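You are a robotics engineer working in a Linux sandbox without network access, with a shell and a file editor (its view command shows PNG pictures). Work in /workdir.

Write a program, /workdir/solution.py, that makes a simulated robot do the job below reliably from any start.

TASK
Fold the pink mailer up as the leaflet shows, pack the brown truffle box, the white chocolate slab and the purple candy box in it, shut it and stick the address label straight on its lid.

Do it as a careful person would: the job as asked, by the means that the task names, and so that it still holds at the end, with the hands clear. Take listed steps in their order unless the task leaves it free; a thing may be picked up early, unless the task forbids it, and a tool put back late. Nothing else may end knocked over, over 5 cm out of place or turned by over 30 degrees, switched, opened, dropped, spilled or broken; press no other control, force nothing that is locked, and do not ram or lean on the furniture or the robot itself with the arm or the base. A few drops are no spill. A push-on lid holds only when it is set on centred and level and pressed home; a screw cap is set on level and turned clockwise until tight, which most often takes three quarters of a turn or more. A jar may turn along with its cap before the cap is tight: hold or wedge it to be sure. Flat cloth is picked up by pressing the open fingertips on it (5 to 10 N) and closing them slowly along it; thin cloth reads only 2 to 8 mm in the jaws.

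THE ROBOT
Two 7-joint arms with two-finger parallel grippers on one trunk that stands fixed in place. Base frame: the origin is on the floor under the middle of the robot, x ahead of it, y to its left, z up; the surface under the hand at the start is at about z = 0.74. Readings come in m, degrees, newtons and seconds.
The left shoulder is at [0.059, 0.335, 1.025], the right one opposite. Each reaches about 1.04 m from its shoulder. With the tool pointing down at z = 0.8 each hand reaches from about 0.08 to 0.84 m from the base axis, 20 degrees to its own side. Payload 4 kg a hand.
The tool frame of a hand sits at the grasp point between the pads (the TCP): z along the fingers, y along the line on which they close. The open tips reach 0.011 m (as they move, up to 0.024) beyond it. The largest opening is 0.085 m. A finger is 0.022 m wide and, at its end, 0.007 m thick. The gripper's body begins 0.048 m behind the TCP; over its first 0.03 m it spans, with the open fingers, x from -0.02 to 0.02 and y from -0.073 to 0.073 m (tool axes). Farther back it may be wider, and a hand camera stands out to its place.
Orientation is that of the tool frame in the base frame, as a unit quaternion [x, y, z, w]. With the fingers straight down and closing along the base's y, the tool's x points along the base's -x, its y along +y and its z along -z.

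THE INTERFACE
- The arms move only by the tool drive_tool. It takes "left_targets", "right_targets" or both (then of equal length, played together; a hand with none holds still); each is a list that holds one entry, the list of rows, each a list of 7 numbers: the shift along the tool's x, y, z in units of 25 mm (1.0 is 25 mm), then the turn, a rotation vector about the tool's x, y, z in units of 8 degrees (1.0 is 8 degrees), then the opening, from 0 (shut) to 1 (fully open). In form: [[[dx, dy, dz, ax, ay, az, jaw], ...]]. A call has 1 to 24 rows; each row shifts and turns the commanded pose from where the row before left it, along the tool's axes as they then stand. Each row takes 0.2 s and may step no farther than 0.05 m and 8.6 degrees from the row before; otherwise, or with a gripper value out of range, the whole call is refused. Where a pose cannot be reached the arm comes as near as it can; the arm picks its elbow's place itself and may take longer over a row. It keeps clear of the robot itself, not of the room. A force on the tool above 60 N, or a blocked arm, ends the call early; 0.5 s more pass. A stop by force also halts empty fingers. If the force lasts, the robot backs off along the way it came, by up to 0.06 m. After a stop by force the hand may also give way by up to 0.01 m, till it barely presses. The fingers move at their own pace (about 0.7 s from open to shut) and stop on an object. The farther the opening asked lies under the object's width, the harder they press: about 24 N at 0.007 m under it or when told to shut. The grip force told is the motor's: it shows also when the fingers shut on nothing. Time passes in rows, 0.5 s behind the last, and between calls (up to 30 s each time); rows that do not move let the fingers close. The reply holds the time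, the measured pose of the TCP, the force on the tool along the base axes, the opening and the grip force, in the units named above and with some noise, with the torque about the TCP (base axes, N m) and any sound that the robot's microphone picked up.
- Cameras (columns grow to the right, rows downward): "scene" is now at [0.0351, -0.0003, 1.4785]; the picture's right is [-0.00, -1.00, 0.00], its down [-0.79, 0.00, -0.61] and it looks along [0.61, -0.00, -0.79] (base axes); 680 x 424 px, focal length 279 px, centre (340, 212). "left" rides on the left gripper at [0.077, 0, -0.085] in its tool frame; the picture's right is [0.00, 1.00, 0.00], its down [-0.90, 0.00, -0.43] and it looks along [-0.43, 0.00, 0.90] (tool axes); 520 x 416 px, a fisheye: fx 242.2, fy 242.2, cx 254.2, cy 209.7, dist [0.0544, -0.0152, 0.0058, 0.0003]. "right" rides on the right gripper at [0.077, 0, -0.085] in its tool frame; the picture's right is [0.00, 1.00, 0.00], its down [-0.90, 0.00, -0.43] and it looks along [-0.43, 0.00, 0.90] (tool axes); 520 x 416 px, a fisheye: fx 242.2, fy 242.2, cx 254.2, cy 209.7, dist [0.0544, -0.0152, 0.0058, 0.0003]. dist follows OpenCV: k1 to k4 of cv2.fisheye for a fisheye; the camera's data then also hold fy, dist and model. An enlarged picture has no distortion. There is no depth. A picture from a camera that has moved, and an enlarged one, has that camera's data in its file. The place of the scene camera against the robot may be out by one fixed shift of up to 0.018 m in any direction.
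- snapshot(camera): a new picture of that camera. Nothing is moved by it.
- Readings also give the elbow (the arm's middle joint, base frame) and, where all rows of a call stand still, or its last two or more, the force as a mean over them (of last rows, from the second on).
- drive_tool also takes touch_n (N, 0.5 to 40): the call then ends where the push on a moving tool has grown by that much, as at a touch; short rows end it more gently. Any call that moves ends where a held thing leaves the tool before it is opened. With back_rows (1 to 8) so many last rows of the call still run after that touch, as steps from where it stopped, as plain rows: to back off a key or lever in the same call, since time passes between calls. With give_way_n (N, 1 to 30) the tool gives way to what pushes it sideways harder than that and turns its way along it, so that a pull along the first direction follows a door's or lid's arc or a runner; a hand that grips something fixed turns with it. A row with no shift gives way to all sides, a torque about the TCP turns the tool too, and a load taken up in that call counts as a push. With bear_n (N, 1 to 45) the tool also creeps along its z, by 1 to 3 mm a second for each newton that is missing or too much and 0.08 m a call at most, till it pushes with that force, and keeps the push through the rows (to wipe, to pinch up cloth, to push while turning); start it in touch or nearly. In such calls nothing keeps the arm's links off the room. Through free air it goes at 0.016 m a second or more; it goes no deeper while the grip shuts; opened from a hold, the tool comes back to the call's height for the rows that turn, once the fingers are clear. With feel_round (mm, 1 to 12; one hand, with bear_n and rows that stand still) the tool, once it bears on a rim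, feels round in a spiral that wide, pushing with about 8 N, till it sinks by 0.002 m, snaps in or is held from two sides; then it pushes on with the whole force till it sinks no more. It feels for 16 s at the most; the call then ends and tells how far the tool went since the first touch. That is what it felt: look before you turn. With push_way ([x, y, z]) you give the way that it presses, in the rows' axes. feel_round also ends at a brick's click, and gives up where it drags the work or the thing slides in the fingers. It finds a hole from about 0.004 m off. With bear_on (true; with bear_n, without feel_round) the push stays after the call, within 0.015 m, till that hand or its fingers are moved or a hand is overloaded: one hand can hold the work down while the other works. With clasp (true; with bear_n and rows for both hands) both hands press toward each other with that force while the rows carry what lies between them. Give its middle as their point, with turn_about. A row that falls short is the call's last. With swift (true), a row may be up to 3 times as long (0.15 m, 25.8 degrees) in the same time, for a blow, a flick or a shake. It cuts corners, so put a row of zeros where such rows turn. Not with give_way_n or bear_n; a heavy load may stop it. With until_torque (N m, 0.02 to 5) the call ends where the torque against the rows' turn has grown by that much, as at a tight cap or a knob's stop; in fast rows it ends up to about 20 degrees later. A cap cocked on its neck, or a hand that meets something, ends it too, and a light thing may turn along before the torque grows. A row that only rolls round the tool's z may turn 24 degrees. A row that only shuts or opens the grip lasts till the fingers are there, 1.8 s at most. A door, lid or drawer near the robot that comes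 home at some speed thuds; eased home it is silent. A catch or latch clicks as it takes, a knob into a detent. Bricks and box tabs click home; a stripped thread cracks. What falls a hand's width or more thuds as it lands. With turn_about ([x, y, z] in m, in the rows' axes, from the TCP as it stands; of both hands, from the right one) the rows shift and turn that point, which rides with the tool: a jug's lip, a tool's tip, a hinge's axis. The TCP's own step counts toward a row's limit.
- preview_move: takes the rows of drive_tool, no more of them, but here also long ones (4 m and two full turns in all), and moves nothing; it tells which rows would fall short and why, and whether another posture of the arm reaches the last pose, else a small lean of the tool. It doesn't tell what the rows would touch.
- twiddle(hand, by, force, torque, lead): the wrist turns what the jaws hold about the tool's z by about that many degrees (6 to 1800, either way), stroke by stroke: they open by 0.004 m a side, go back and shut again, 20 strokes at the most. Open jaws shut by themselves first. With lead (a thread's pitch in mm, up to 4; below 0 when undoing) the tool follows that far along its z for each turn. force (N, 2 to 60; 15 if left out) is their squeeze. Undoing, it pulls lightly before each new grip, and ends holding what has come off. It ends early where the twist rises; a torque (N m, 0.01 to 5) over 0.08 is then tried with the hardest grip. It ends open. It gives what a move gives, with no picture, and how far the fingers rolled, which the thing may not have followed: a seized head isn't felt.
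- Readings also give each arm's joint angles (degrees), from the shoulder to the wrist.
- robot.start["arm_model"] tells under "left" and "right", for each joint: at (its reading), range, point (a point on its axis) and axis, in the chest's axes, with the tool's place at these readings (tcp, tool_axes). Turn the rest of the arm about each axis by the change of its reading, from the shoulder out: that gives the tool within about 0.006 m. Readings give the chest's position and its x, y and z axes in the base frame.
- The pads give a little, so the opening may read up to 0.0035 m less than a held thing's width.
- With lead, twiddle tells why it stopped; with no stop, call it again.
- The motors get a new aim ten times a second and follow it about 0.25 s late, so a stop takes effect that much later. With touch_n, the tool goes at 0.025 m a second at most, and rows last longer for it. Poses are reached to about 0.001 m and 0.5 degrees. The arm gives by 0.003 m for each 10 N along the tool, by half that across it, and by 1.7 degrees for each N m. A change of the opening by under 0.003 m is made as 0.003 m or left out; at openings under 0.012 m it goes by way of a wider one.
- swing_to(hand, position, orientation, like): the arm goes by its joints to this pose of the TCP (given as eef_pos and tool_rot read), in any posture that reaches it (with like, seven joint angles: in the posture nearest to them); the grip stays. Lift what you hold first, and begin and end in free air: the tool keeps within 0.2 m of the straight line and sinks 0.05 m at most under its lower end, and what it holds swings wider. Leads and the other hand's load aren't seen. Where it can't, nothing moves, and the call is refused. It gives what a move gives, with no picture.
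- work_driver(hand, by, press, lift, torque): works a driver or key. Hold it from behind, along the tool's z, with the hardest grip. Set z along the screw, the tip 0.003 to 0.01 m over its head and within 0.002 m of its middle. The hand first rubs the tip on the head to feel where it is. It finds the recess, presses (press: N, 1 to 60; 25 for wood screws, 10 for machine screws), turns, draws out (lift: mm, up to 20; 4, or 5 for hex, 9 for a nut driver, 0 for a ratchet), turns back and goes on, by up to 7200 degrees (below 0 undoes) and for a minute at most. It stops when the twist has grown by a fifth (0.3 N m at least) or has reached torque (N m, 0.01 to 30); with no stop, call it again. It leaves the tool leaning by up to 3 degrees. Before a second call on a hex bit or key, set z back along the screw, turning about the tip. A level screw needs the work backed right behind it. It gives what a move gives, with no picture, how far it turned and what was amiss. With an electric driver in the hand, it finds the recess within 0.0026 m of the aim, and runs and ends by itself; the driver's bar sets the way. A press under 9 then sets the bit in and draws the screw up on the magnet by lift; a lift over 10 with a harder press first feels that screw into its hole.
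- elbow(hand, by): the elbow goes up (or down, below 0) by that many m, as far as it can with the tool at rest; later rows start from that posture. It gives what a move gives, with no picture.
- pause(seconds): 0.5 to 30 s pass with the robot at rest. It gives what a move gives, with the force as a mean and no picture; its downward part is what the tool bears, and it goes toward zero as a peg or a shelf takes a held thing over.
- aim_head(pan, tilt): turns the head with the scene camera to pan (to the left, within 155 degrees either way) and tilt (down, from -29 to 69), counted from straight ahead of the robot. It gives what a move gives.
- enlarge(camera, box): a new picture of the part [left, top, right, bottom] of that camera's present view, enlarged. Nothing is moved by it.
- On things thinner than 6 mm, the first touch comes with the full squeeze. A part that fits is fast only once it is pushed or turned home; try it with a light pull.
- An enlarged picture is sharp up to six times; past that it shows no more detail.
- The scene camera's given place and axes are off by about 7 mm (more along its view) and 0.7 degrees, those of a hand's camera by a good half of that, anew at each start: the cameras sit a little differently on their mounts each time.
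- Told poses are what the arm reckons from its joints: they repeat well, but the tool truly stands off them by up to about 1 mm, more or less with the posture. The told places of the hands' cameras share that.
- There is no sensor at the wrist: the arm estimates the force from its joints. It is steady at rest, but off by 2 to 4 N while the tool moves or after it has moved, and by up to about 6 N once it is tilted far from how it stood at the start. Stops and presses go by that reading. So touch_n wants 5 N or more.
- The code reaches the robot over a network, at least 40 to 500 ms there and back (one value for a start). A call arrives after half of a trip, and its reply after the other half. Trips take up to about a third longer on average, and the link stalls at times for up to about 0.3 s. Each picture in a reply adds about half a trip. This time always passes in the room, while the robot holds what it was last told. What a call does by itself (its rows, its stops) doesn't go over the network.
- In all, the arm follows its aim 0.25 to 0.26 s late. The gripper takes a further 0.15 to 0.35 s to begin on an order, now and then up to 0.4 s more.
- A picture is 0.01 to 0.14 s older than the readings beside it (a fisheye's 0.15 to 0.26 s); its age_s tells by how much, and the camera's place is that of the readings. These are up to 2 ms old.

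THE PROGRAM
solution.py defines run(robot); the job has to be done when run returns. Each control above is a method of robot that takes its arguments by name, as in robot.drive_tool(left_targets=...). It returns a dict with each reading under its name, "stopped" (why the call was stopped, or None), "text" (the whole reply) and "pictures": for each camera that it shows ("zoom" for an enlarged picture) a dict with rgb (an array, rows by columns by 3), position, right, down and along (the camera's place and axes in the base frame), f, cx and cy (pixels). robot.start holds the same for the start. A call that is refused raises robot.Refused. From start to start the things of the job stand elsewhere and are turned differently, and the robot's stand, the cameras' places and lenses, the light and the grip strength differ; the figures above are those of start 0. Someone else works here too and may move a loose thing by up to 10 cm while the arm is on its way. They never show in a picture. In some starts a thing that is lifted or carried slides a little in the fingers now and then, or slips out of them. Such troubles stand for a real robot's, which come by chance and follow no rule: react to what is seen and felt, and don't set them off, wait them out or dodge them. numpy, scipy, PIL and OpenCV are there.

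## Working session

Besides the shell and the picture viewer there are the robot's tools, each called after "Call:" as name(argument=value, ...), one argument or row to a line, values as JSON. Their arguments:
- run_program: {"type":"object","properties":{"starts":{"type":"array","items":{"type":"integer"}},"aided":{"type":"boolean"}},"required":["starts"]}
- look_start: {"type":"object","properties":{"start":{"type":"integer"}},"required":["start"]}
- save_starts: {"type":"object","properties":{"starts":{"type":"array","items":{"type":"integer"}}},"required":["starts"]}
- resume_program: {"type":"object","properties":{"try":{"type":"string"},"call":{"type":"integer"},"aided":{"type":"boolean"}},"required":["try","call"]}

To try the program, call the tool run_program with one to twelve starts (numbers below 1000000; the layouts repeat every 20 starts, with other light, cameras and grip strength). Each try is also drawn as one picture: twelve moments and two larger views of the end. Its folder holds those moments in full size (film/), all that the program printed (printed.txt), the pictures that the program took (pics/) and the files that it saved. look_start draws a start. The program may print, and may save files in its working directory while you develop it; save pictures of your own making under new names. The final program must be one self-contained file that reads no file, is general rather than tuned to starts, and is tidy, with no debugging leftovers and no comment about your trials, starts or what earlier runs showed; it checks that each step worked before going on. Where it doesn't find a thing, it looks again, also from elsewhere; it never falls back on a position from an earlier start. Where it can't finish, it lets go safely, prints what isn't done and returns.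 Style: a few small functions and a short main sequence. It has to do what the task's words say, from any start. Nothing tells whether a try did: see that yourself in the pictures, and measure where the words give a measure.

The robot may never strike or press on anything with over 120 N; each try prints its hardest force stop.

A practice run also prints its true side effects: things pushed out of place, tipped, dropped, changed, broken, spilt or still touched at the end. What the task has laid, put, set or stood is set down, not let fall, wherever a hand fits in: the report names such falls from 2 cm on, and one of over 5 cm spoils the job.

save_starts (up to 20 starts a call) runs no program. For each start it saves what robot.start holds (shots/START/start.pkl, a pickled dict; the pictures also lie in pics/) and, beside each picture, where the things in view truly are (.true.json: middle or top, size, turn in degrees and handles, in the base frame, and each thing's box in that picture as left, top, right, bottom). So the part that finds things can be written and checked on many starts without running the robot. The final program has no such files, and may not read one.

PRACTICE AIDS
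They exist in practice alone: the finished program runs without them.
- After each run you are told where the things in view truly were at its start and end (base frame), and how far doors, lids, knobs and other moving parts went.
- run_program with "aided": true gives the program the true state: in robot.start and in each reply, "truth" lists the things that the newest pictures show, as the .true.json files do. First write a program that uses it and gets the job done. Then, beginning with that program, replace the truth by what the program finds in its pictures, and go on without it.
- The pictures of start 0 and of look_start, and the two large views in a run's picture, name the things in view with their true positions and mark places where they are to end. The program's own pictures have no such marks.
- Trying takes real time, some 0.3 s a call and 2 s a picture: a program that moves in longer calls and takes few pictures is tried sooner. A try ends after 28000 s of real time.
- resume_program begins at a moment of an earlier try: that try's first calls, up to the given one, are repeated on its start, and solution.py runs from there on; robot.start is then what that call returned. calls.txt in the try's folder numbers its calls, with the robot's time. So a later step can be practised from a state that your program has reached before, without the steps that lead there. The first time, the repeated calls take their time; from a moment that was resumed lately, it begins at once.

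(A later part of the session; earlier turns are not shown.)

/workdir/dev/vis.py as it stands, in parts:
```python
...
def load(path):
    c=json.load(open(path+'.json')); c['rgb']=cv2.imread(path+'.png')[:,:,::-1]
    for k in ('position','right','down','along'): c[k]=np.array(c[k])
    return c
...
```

Call:
resume_program(
  try="025_start9",
  call=32,
  aided=true,
)

```text
start 9: the program ran to its end; ended at 128 s after 27 calls; force stops 3, the hardest at 60 N; side effects: none; picture: runs/029_start9/film.png
truly, at the start (base frame, m): pink mailer middle [0.549, -0.051, 0.749], turned 0.0 degrees; brown truffle box middle [0.639, 0.343, 0.757], turned 98.0 degrees; pink mailer inside top [0.549, -0.047, 0.751], turned 0.0 degrees; white chocolate slab middle [0.476, 0.308, 0.756], turned -105.0 degrees; purple candy box middle [0.374, 0.26, 0.757], turned 17.0 degrees; address label middle [0.513, -0.34, 0.824], turned -90.0 degrees; pink mailer front wall middle [0.55, -0.139, 0.749], turned to 0.0 degrees (shut 90.0, open 0.0); pink mailer left front ear middle [0.435, -0.138, 0.749], turned to -0.0 degrees (shut 90.0, open 0.0); parcel board middle [0.56, -0.02, 0.744], turned -90.0 degrees; pink mailer left outer wall middle [0.424, -0.052, 0.749], turned to -0.0 degrees (shut 90.0, open 0.0); pink mailer right front ear middle [0.665, -0.137, 0.749], turned to -0.0 degrees (shut 90.0, open 0.0); pink mailer left wall top middle [0.389, -0.052, 0.749], turned to -0.0 degrees (shut 90.0, open 0.0); pink mailer right outer wall middle [0.674, -0.05, 0.749], turned to 0.0 degrees (shut 90.0, open 0.0); pink mailer back wall middle [0.548, 0.037, 0.749], turned to -0.0 degrees (shut 90.0, open 0.0); label feeder middle [0.571, -0.34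, 0.785], turned -90.0 degrees; pink mailer left back ear middle [0.433, 0.035, 0.749], turned to 0.0 degrees (shut 90.0, open 0.0)
truly, at the end (base frame, m): pink mailer middle [0.44, -0.034, 0.749], turned -72.0 degrees; brown truffle box middle [0.639, 0.343, 0.757], turned 98.0 degrees; pink mailer inside top [0.444, -0.032, 0.751], turned -72.0 degrees; white chocolate slab middle [0.476, 0.308, 0.756], turned -105.0 degrees; purple candy box middle [0.374, 0.26, 0.757], turned 17.0 degrees; address label middle [0.513, -0.34, 0.824], turned -90.0 degrees; pink mailer front wall middle [0.378, -0.054, 0.779], turned to 72.0 degrees (shut 90.0, open 0.0); pink mailer right front ear middle [0.414, -0.164, 0.778], turned to -1.0 degrees (shut 90.0, open 0.0); pink mailer left front ear middle [0.341, 0.055, 0.778], turned to -1.4 degrees (shut 90.0, open 0.0); pink mailer lid middle [0.553, 0.004, 0.849], turned to 0.0 degrees (shut 90.0, open 0.0); pink mailer right outer wall middle [0.48, -0.152, 0.75], turned to 0.2 degrees (shut 90.0, open 0.0); pink mailer back wall middle [0.51, -0.01, 0.776], turned to 57.9 degrees (shut 90.0, open 0.0); pink mailer tuck flap middle [0.584, 0.014, 0.924], turned to 26.3 degrees (shut 90.0, open 0.0); pink mailer right lid wing middle [0.587, -0.096, 0.85], turned to 0.1 degrees (shut 90.0, open 0.0); pink mailer right back ear middle [0.546, -0.12, 0.775], turned to -0.8 degrees (shut 90.0, open 0.0); pink mailer right wall top middle [0.491, -0.185, 0.75], turned to 0.0 degrees (shut 90.0, open 0.0)
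truly, parts that move: pink mailer front wall turns from 90 (shut) to 0 (open) degrees: 0 at the start, 0 to 79.5 on the way, 72 at the end; pink mailer left front ear turns from 90 (shut) to 0 (open) degrees: -0 at the start, -2.3 to -0 on the way, -1.4 at the end; pink mailer left outer wall turns from 90 (shut) to 0 (open) degrees: -0 at the start, -0 to 0.2 on the way, 0.1 at the end; pink mailer right front ear turns from 90 (shut) to 0 (open) degrees: -0 at the start, -1 to -0 on the way, -1 at the end; pink mailer left wall top turns from 90 (shut) to 0 (open) degrees: -0 at the start, -0 to 1.3 on the way, 0.8 at the end; pink mailer right outer wall turns from 90 (shut) to 0 (open) degrees: 0 at the start, 0 to 0.2 on the way, 0.2 at the end; pink mailer back wall turns from 90 (shut) to 0 (open) degrees: -0 at the start, -0 to 74.2 on the way, 57.9 at the end; pink mailer left back ear turns from 90 (shut) to 0 (open) degrees: 0 at the start, -0.8 to 0 on the way, -0.8 at the end
y 0.033 m and 18.0 degrees) | stops so far: 3, the hardest at 60 N [[176.0, -39.0, 94.0, 120.0, 84.0, 71.0, 51.0]]
NOTE right hand out of reach, approached as far as the arm can: row 1 (row 1: joint 1 at its end (1 is at the shoulder); short by 0.038 m and 4.0 degrees) | stops so far: 3, the hardest at 60 N [[176.0, -40.0, 94.0, 120.0, 84.0, 72.0, 51.0]]
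NOTE stops so far: 3, the hardest at 60 N []
peak t100 l [154.6, 20.6, 132.2] F [0, -1, -1] w 0.0 r [-28.8, 103.6, 205.7] F [0, 1, -1] w 0.0
 SEE peak [0.552, 0.013, 0.749] 6.0 0 BW=74 LBE=-1 LFE=-1 LLW=0 LOW=0 LWT=1 L=3 RBE=-1 RLW=0 TF=29
 SEE peak [0.552, 0.013, 0.749] 6.0 0 BW=74 LBE=-1 LFE=-1 LLW=0 LOW=0 LWT=1 L=3 RBE=-1 RLW=0 TF=29
NOTE stops so far: 3, the hardest at 60 N []
held t103 l [154.6, 20.7, 132.2] F [0, -1, -1] w 0.0
 SEE held [0.552, 0.013, 0.749] 6.0 0 BW=74 LBE=-1 LFE=-1 LLW=0 LOW=0 LWT=1 L=3 RBE=-1 RLW=0 TF=28
NOTE stops so far: 3, the hardest at 60 N []
rest t106 l [260.7, 19.9, 262.5] F [-1, -2, -2] w 0.0
 SEE rest [0.552, 0.013, 0.749] 6.0 0 BW=66 FW=71 LBE=-1 LFE=-1 LIW=0 LLW=0 LOW=0 LWT=1 L=1 TF=26
NOTE right hand out of reach, approached as far as the arm can: row 3 (row 3: joint 1 at its end (1 is at the shoulder); short by 0.017 m and 6.0 degrees) | stops so far: 3, the hardest at 60 N [[176.0, -30.0, 91.0, 110.0, 57.0, 72.0, 79.0]]
 SEE both [0.552, 0.013, 0.749] 6.0 0 BW=66 FW=71 LBE=-1 LFE=-1 LIW=0 LLW=0 LOW=0 LWT=1 L=1 TF=26
NOTE left hand out of reach, approached as far as the arm can: row 7 (row 7: joint 6 at its end (1 is at the shoulder); short by 0.01 m and 11.0 degrees) | stops so far: 3, the hardest at 60 N [[30.0, 16.0, 49.0, 49.0, -2.0, 118.0, 130.0]]
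NOTE stops so far: 3, the hardest at 60 N []
NOTE stops so far: 3, the hardest at 60 N []
NOTE stops so far: 3, the hardest at 60 N []
pinch t122 r [-61.5, -28.8, 34.8] F [1, -1, -1] w 2.9
 SEE pinch [0.552, 0.014, 0.75] 6.0 0 BW=64 FW=80 LFE=-1 LOW=0 L=1 RBE=-1 RFE=-1 ROW=0 RWT=0
NOTE right hand out of reach, approached as far as the arm can: row 12 (row 12: joint 1, 7 at its end (1 is at the shoulder); short by 0.007 m and 7.0 degrees) | stops so far: 3, the hardest at 60 N [[175.0, -47.0, 117.0, 123.0, 72.0, 48.0, -176.0]]
NOTE stops so far: 3, the hardest at 60 N []
NOTE stops so far: 3, the hardest at 60 N []
 SEE carried [0.44, -0.034, 0.749] -72.0 0 BW=58 FW=72 LFE=-1 L=0 RBE=-1 RFE=-1 RLW=0 ROW=0 RWT=0 TF=26
 SEE carried [0.44, -0.034, 0.749] -72.0 0 BW=58 FW=72 LFE=-1 L=0 RBE=-1 RFE=-1 RLW=0 ROW=0 RWT=0 TF=26
```

```bash
cd /workdir; head -22 runs/029_start9/printed.txt | cut -c1-330
```

```text
NOTE stops so far: 1, the hardest at 60 N | stopped in row 13 (right hand): the force on the tool passed its limit at 60 N (the readings are from after the stop); the commanded pose is now the measured one []
NOTE stops so far: 2, the hardest at 60 N | stopped in row 2 (right hand): the force on the tool passed its limit at 60 N (the readings are from after the stop); the commanded pose is now the measured one []
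NOTE stops so far: 3, the hardest at 60 N | stopped in row 2 (right hand): the force on the tool passed its limit at 60 N (the readings are from after the stop); the commanded pose is now the measured one []
peak t79 l [-0.5, 114.9, 22.7] F [-1, -2, -3] w 0.0 r [-182.0, -27.3, 77.3] F [2, 0, -1] w 0.0
 SEE peak [0.554, -0.052, 0.749] -1.0 0 BW=65 FW=72 LBE=-1 LFE=-1 LIW=0 LLW=0 LOW=-0 LWT=1
 SEE peak [0.554, -0.052, 0.749] -1.0 0 BW=65 FW=72 LBE=-1 LFE=-1 LIW=0 LLW=0 LOW=-0 LWT=1
NOTE stops so far: 3, the hardest at 60 N []
held t83 r [-7.2, -20.6, 20.5] F [0, 1, 0] w 0.0
 SEE held [0.552, 0.013, 0.749] 6.0 0 BW=60 FW=79 LBE=-1 LFE=-2 LIW=0 LOW=0 LWT=1 RFE=-1 ROW=0
NOTE stops so far: 3, the hardest at 60 N []
rest t86 r [-154.9, -20.0, 101.6] F [1, 1, -2] w 0.0
 SEE rest [0.551, 0.014, 0.749] 6.0 0 BW=60 FW=72 LBE=-1 LFE=-1 LIW=0 LLW=0 LOW=0 LWT=1
NOTE stops so far: 3, the hardest at 60 N []
NOTE stops so far: 3, the hardest at 60 N []
NOTE right hand out of reach, approached as far as the arm can: row 10 (row 10: joint 1 at its end (1 is at the shoulder); short by 0.033 m and 18.0 degrees) | stops so far: 3, the hardest at 60 N [[176.0, -39.0, 94.0, 120.0, 84.0, 71.0, 51.0]]
NOTE right hand out of reach, approached as far as the arm can: row 1 (row 1: joint 1 at its end (1 is at the shoulder); short by 0.038 m and 4.0 degrees) | stops so far: 3, the hardest at 60 N [[176.0, -40.0, 94.0, 120.0, 84.0, 72.0, 51.0]]
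NOTE stops so far: 3, the hardest at 60 N []
peak t100 l [154.6, 20.6, 132.2] F [0, -1, -1] w 0.0 r [-28.8, 103.6, 205.7] F [0, 1, -1] w 0.0
 SEE peak [0.552, 0.013, 0.749] 6.0 0 BW=74 LBE=-1 LFE=-1 LLW=0 LOW=0 LWT=1 L=3 RBE=-1 RLW=0 TF=29
 SEE peak [0.552, 0.013, 0.749] 6.0 0 BW=74 LBE=-1 LFE=-1 LLW=0 LOW=0 LWT=1 L=3 RBE=-1 RLW=0 TF=29
NOTE stops so far: 3, the hardest at 60 N []
held t103 l [154.6, 20.7, 132.2] F [0, -1, -1] w 0.0
```

View /workdir/runs/029_start9/film.png

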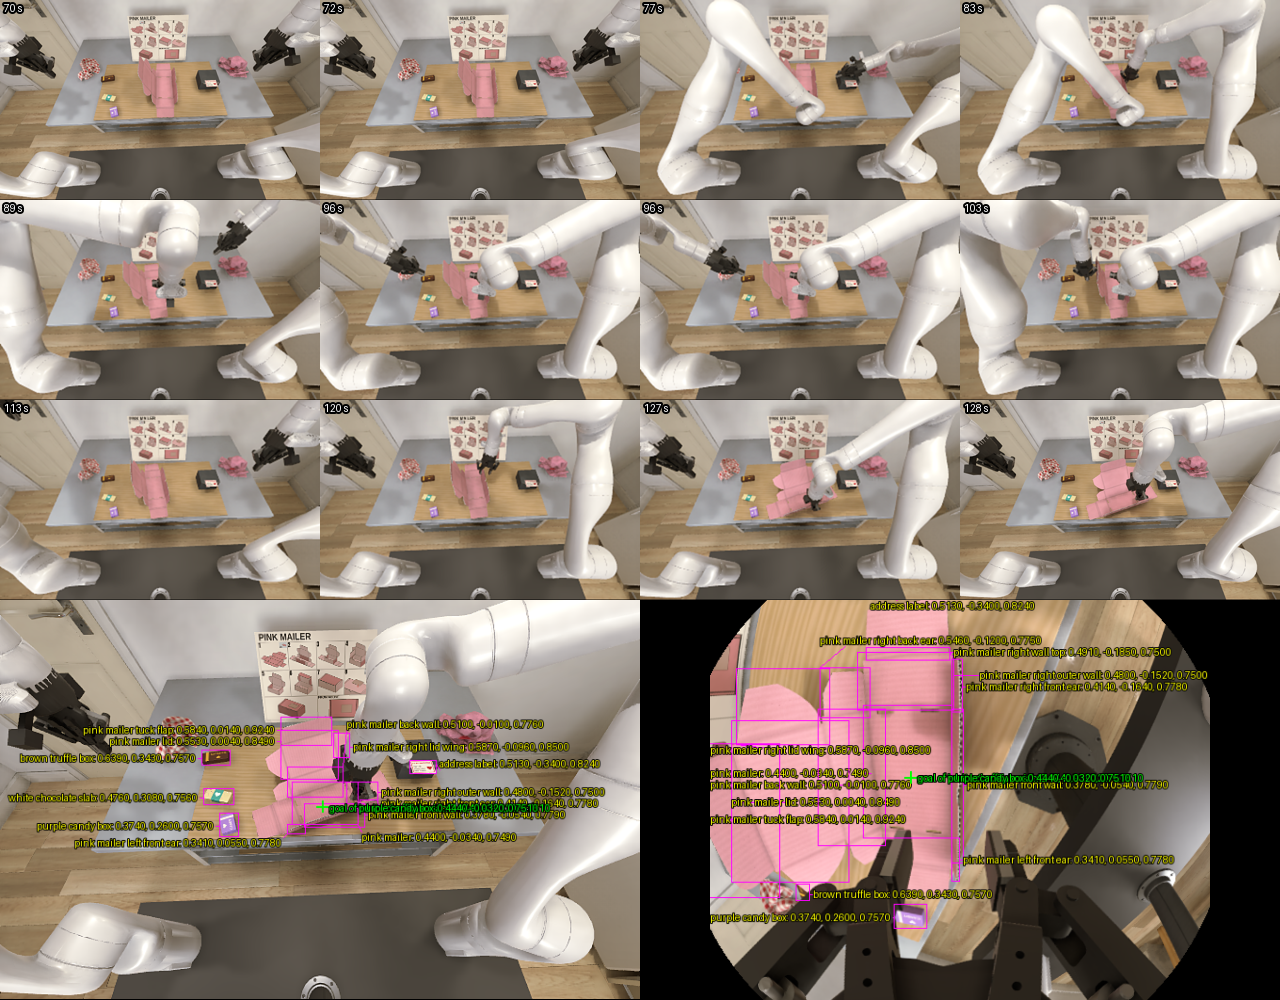

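```bash
cd /workdir; cat dev/geo.py; cat dev/kin.py; cat dev/vis.py; python3 - <<'EOF'
import pickle,numpy as np
s=pickle.load(open('shots/9/start.pkl','rb'))
print(s.keys())
for h in ('left',):
    m=s['arm_model'][h]
    print(m if not isinstance(m,dict) else {k:v for k,v in m.items()})
EOF
ls shots; ls shots/9 shots/9/pics
```

```text
def hand_boxes(w):
    e=ext(w); f=w/0.085; B=[]
    def box(x0,x1,y0,y1,z0,z1): B.append((V((x0+x1)/2,(y0+y1)/2,(z0+z1)/2),np.eye(3),np.abs(V(x1-x0,y1-y0,z1-z0))/2))
    def link(hx,a,b,r):
        d=V(0,b[0]-a[0],b[1]-a[1]); L=np.linalg.norm(d)
        B.append((V(0,(a[0]+b[0])/2,(a[1]+b[1])/2),frame(d,[1,0,0]),V(hx,r,L/2+r)))
    for s in (1,-1):
        box(-.011,.011,s*w/2,s*(w/2+.0065),e-.0375,e); box(-.008,.008,s*w/2,s*(w/2+.0125),e-.04,e-.007)
        box(-.014,.014,s*(w/2+.002),s*(w/2+.028),e-.054,e-.04)
        k=(s*(.056+.009*f**.6),-.063-.025*f)
        link(.014,(s*(w/2+.024),e-.049),k,.0065); link(.019,(s*(w/2+.0075),e-.044),(s*.013,-.079),.006); link(.008,k,(s*.031,-.085),.007)
    box(-.02,.02,-.04,.04,-.1,-.065); box(-.015,.015,-.022,.022,-.07,-.049)
    for a in (0,45): 
        B.append((V(0,0,-.15),rz(a),V(.034,.034,.05))); B.append((V(0,0,-.28),rz(a),V(.04,.04,.08)))
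    box(-.056,-.03,-.016,.016,-.121,-.083); box(.06,.097,-.014,.014,-.117,-.083); box(.03,.07,-.006,.006,-.127,-.1); box(.03,.078,-.046,.046,-.17,-.135)
    return B
_g=np.array([(x,y,z) for x in (-1,0,1) for y in (-1,0,1) for z in (-1,-.5,0,.5,1)],float)
def world_boxes(p,R,w): return [(p+R@c,R@Q,s) for c,Q,s in hand_boxes(w)]
def box_pts(B): return np.vstack([c+(_g*s)@Q.T for c,Q,s in B])
def box_dist(B,P):
    best=9
    for c,Q,s in B:
        d=np.abs((P-c)@Q)-s; best=min(best,(np.linalg.norm(np.maximum(d,0),axis=1)+np.minimum(d.max(1),0)).min())
    return best
def clearance(A,B): return min(box_dist(A,box_pts(B)),box_dist(B,box_pts(A)))
import pickle, numpy as np
from scipy.spatial.transform import Rotation as Rot
AM=pickle.load(open('/workdir/shots/0/start.pkl','rb'))['arm_model']
CH=np.array([0,0,1.0249])
def rod(a,t):
    K=np.array([[0,-a[2],a[1]],[a[2],0,-a[0]],[-a[1],a[0],0]]); return np.eye(3)+np.sin(t)*K+(1-np.cos(t))*K@K
def fk(h,q):
    m=AM[h]; R=np.eye(3); t=np.zeros(3); P=[];A=[]
    for p,a,q0,qi in zip(np.array(m['point']),np.array(m['axis']),m['at'],q):
        a=a/np.linalg.norm(a); P.append(R@p+t+CH); A.append(R@a)
        Q=rod(a,np.radians(qi-q0)); t=t+R@(p-Q@p); R=R@Q
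    return R@np.array(m['tcp'])+t+CH, R@np.array(m['tool_axes']).T, np.array(P), np.array(A)
def ik(h,p,R,q,it=60,null=True):
    q=np.array(q,float); lo,hi=np.array(AM[h]['range']).T
    for _ in range(it):
        c,Rc,P,A=fk(h,q)
        e=np.r_[p-c,0.3*Rot.from_matrix(R@Rc.T).as_rotvec()]
        J=np.vstack([np.cross(A,c-P).T,0.3*A.T])
        Ji=J.T@np.linalg.inv(J@J.T+1e-4*np.eye(6)); d=Ji@e
        if null:
            m=np.minimum(q-lo,hi-q); g=np.where(m<25,(25-m)/25,0)*np.sign((lo+hi)/2-q)*0.05
            d+=(np.eye(7)-Ji@J)@g
        q=np.clip(q+np.degrees(d*min(1,0.2/(np.abs(d).max()+1e-9))),lo,hi)
        if np.linalg.norm(e)<2e-4 and _>3: break
    return q,np.linalg.norm(e)
import json, numpy as np, cv2
def load(path):
    c=json.load(open(path+'.json')); c['rgb']=cv2.imread(path+'.png')[:,:,::-1]
    for k in ('position','right','down','along'): c[k]=np.array(c[k])
    return c
def project(c,P):
    d=np.asarray(P,float)-c['position']
    x,y,z=d@c['right'],d@c['down'],d@c['along']
    if c.get('model')=='fisheye':
        r=np.hypot(x,y)+1e-12; th=np.arctan2(r,z); k=c['dist']
        td=th*(1+k[0]*th**2+k[1]*th**4+k[2]*th**6+k[3]*th**8)
        return np.stack([c['cx']+c['f']*td*x/r,c['cy']+c['fy']*td*y/r],-1)
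    z=np.maximum(z,1e-6)
    return np.stack([c['cx']+c['f']*x/z,c['cy']+c['f']*y/z],-1)
def top(c,x0,x1,y0,y1,z,res):
    xs=np.arange(x1,x0,-res); ys=np.arange(y1,y0,-res)
    X,Y=np.meshgrid(xs,ys,indexing='ij')
    uv=project(c,np.stack([X,Y,np.full_like(X,z)],-1)).astype(np.float32)
    return cv2.remap(c['rgb'],uv[...,0],uv[...,1],cv2.INTER_CUBIC)
dict_keys(['stopped', 'text', 'clock', 'left_eef_pos', 'left_tool_rot', 'left_contact_force', 'left_moment', 'left_gripper_width', 'left_gripper_force', 'left_joint angles', 'left_elbow', 'right_eef_pos', 'right_tool_rot', 'right_contact_force', 'right_moment', 'right_gripper_width', 'right_gripper_force', 'right_joint angles', 'right_elbow', 'chest position', 'chest axes', 'head pan, tilt', 'pictures', 'arm_model'])
{'at': [-6.93, 19.26, -26.32, 80.89, 8.56, 81.81, 160.69], 'range': [[-175.0, 175.0], [-126.0, 126.0], [-175.0, 175.0], [2.0, 145.0], [-175.0, 175.0], [-117.0, 117.0], [-175.0, 175.0]], 'point': [[0.06, 0.33, -0.1284], [0.0594, 0.3353, 0.0], [0.1275, 0.35, 0.1986], [0.1944, 0.3524, 0.3981], [0.3871, 0.2781, 0.3694], [0.486, 0.2433, 0.3543], [0.486, 0.2433, 0.1868]], 'axis': [[0.0, 0.0, -1.0], [-0.1206, 0.9927, 0.0], [0.3275, 0.0398, 0.944], [0.3075, 0.9402, -0.1463], [0.934, -0.3276, -0.1425], [0.3311, 0.9436, 0.0011], [0.0003, 0.0011, -1.0]], 'slides': [False, False, False, False, False, False, False], 'tcp': [0.4861, 0.2434, 0.0448], 'tool_axes': [[-1.0, 0.0004, -0.0003], [0.0004, 1.0, 0.0011], [0.0003, 0.0011, -1.0]]}
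0
1
10
11
12
13
14
15
16
17
18
19
2
3
4
5
6
7
8
9
shots/9:
pics
start.pkl

shots/9/pics:
000_left.json
000_left.png
000_left.true.json
000_right.json
000_right.png
000_right.true.json
000_scene.json
000_scene.png
000_scene.true.json
```

```bash
cd /workdir; cat shots/9/pics/000_scene.true.json | python3 -c "
import json,sys
for t in json.load(sys.stdin):
    if 'now' not in t or 'front wall' in t['name']: print(t)
"; python3 - <<'EOF'
import json,numpy as np
for s in range(20):
    T={}
    for c in ('scene','left','right'):
        for t in json.load(open(f'shots/{s}/pics/000_{c}.true.json')): T[t['name']]=t
    b=np.array(T['parcel board']['centre'][:2]); m=T['pink mailer']
    print(s,b,'yaw',(m['yaw']+90+180)%360-180,np.round(np.array(m['centre'][:2])-b,3),[ (n.split()[1][:4],np.round(np.array(T[n]['centre'][:2])-b,2).tolist(),T[n]['yaw']) for n in ('brown truffle box','white chocolate slab','purple candy box') if n in T],[n for n in T if 'mailer' not in n and n not in ('brown truffle box','white chocolate slab','purple candy box','parcel board','label feeder','address label')])
EOF
```

```text
time_s
thingsTraceback (most recent call last):
  File "<stdin>", line 5, in <module>
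TypeError: string indices must be integers, not 'str'
```

```bash
cd /workdir; python3 - <<'EOF'
import json,numpy as np
for t in json.load(open('shots/9/pics/000_scene.true.json'))['things']:
    if 'now' not in t or 'front wall' in t['name']: print(t)
for s in range(20):
    T={}
    for c in ('scene','left','right'):
        for t in json.load(open(f'shots/{s}/pics/000_{c}.true.json'))['things']: T[t['name']]=t
    b=np.array(T['parcel board']['centre'][:2]); m=T['pink mailer']
    print(s,b,'yaw',(m['yaw']+90+180)%360-180,np.round(np.array(m['centre'][:2])-b,3),[ (np.round(np.array(T[n]['centre'][:2])-b,2).tolist(),T[n]['yaw']) for n in ('brown truffle box','white chocolate slab','purple candy box') if n in T])
EOF
```

```text
{'name': 'pink mailer', 'centre': [0.549, -0.051, 0.749], 'size': [0.186, 0.113, 0.003], 'yaw': 0.0, 'tilt': 0, 'foot_top_z': [0.748, 0.751], 'box': [330, 163, 370, 211]}
{'name': 'brown truffle box', 'centre': [0.639, 0.343, 0.757], 'size': [0.09, 0.04, 0.019], 'yaw': 98.0, 'tilt': 0, 'foot_top_z': [0.748, 0.767], 'box': [214, 159, 244, 175]}
{'name': 'pink mailer inside', 'top': [0.549, -0.047, 0.751], 'size': [0.142, 0.086], 'yaw': 0.0}
{'name': 'white chocolate slab', 'centre': [0.476, 0.308, 0.756], 'size': [0.085, 0.04, 0.016], 'yaw': -105.0, 'tilt': 0, 'foot_top_z': [0.748, 0.764], 'box': [216, 200, 248, 217]}
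{'name': 'purple candy box', 'centre': [0.374, 0.26, 0.757], 'size': [0.06, 0.042, 0.019], 'yaw': 17.0, 'tilt': 0, 'foot_top_z': [0.748, 0.767], 'box': [233, 226, 253, 251]}
{'name': 'address label', 'centre': [0.513, -0.34, 0.824], 'size': [0.07, 0.05, 0.0], 'yaw': -90.0, 'tilt': 0, 'foot_top_z': [0.823, 0.824], 'box': [435, 170, 463, 185]}
{'name': 'pink mailer front wall', 'centre': [0.55, -0.139, 0.749], 'moves': 'turns', 'axis': [-1.0, -0.01, 0.0], 'pivot': [0.549, -0.107, 0.749], 'now': 0.0, 'shut_open': [90.0, 0.0], 'box': [364, 163, 390, 209]}
{'name': 'parcel board', 'centre': [0.56, -0.02, 0.744], 'size': [0.8, 0.46, 0.008], 'yaw': -90.0, 'tilt': 0, 'foot_top_z': [0.74, 0.748], 'box': [198, 131, 484, 256]}
{'name': 'label feeder', 'centre': [0.571, -0.34, 0.785], 'size': [0.12, 0.118, 0.075], 'yaw': -90.0, 'tilt': 0, 'foot_top_z': [0.748, 0.823], 'box': [416, 148, 468, 191]}Traceback (most recent call last):
  File "<stdin>", line 8, in <module>
KeyError: 'parcel board'
```

```bash
cd /workdir; cat > dev/layouts.py <<'EOF'
import json,numpy as np
ITEMS=('brown truffle box','white chocolate slab','purple candy box')
def layout(s):
    T={}
    for c in ('scene','left','right'):
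        for t in json.load(open(f'/workdir/shots/{s}/pics/000_{c}.true.json'))['things']: T[t['name']]=t
    m=T['pink mailer']; a=np.radians(m['yaw']+90)
    if 'parcel board' not in T:
        b=np.array(T['address label']['centre'][:2])+(0.047,0.32) if 'address label' in T else np.array(m['centre'][:2])+0.03*np.array([np.cos(a),np.sin(a)])
        T['parcel board']=dict(name='parcel board',centre=[*b,0.744],size=[0.8,0.46,0.008],yaw=-90.0,guess=1)
    b=np.array(T['parcel board']['centre'][:2])
    T.setdefault('label feeder',dict(name='label feeder',centre=[b[0]+.011,b[1]-.32,0.785],size=[0.12,0.118,0.075],yaw=-90.0))
    T.setdefault('address label',dict(name='address label',centre=[b[0]-.047,b[1]-.32,0.824],size=[0.07,0.05,0.0],yaw=-90.0))
    return T
if __name__=='__main__':
  for s in range(20):
    T=layout(s); b=np.array(T['parcel board']['centre'][:2]); m=T['pink mailer']
    print(s,b.round(3),'?'*('guess' in T['parcel board']),'yaw',(m['yaw']+90+180)%360-180,np.round(np.array(m['centre'][:2])-b,3),[ (np.round(np.array(T[n]['centre'][:2])-b,2).tolist(),int(T[n]['yaw'])) for n in ITEMS if n in T])
EOF
python3 dev/layouts.py
```

```text
0 [ 0.61 -0.07] ? yaw 0.0 [-0.095  0.   ] [([-0.09, 0.35], -104), ([0.13, 0.26], -23), ([0.13, 0.35], 39)]
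1 [ 0.51 -0.02]  yaw -131.0 [0.002 0.014] [([-0.18, 0.29], -128), ([-0.05, 0.27], -139), ([0.08, 0.36], 131)]
2 [ 0.61 -0.07]  yaw 0.0 [-0.095  0.   ] [([-0.02, 0.32], 85), ([-0.19, 0.31], -162), ([0.12, 0.3], -26)]
3 [ 0.51 -0.12]  yaw 0.0 [-0.095  0.   ] [([-0.17, 0.29], 94), ([0.12, 0.3], 21), ([-0.09, 0.37], 91)]
4 [ 0.56 -0.02]  yaw 0.0 [-0.095  0.   ] [([-0.03, 0.34], -133), ([0.13, 0.25], 98), ([0.08, 0.38], 137)]
5 [ 0.51 -0.02]  yaw 35.0 [-0.066  0.016] [([-0.17, 0.32], 160), ([-0.02, 0.36], 120), ([0.1, 0.36], 141)]
6 [ 0.51 -0.02]  yaw 0.0 [-0.095  0.   ] [([0.14, 0.35], 59), ([-0.0, 0.34], 74), ([-0.11, 0.39], -123)]
7 [ 0.51 -0.02]  yaw 0.0 [-0.095  0.   ] [([-0.17, 0.36], -25), ([-0.03, 0.37], 89), ([-0.02, 0.28], -34)]
8 [0.56 0.03] ? yaw 19.0 [-0.079 -0.017] [([-0.09, 0.39], -83), ([-0.02, 0.31], -94), ([0.09, 0.35], -51)]
9 [ 0.56 -0.02]  yaw 90.0 [-0.011 -0.031] [([0.08, 0.36], 98), ([-0.08, 0.33], -105), ([-0.19, 0.28], 17)]
10 [ 0.56 -0.02]  yaw 0.0 [-0.095  0.   ] [([-0.06, 0.36], -109), ([0.04, 0.3], 13), ([-0.19, 0.33], 60)]
11 [ 0.46 -0.12]  yaw 40.0 [-0.034 -0.023] [([-0.02, 0.38], 51), ([-0.17, 0.38], -83), ([0.14, 0.28], 147)]
12 [0.51 0.03]  yaw 0.0 [-0.095  0.   ] [([-0.16, 0.3], -172), ([0.02, 0.3], 127), ([0.12, 0.36], -67)]
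13 [0.568 0.029] ? yaw -14.0 [-0.075  0.005] [([-0.16, 0.29], -84), ([-0.08, 0.37], 102), ([0.01, 0.33], -116)]
14 [ 0.46 -0.07]  yaw 20.0 [-0.067  0.   ] [([-0.16, 0.29], 148), ([-0.01, 0.28], 161), ([0.09, 0.38], 22)]
15 [ 0.564 -0.006]  yaw -11.0 [-0.051  0.001] [([-0.0, 0.29], 8), ([0.09, 0.34], -84), ([-0.2, 0.32], -38)]
16 [ 0.61 -0.02] ? yaw 0.0 [-0.095  0.   ] [([-0.13, 0.38], 15), ([-0.14, 0.28], -88), ([0.15, 0.28], 23)]
17 [ 0.51 -0.02]  yaw 59.0 [-0.001 -0.022] [([-0.13, 0.25], 97), ([-0.03, 0.38], 67), ([0.08, 0.36], 38)]
18 [ 0.51 -0.02]  yaw 0.0 [-0.095  0.   ] [([0.08, 0.28], -90), ([0.04, 0.38], -143), ([0.14, 0.25], 101)]
19 [ 0.61 -0.12]  yaw -60.0 [-0.021  0.092] [([0.01, 0.3], -171), ([-0.19, 0.33], 63), ([0.11, 0.38], 149)]
```

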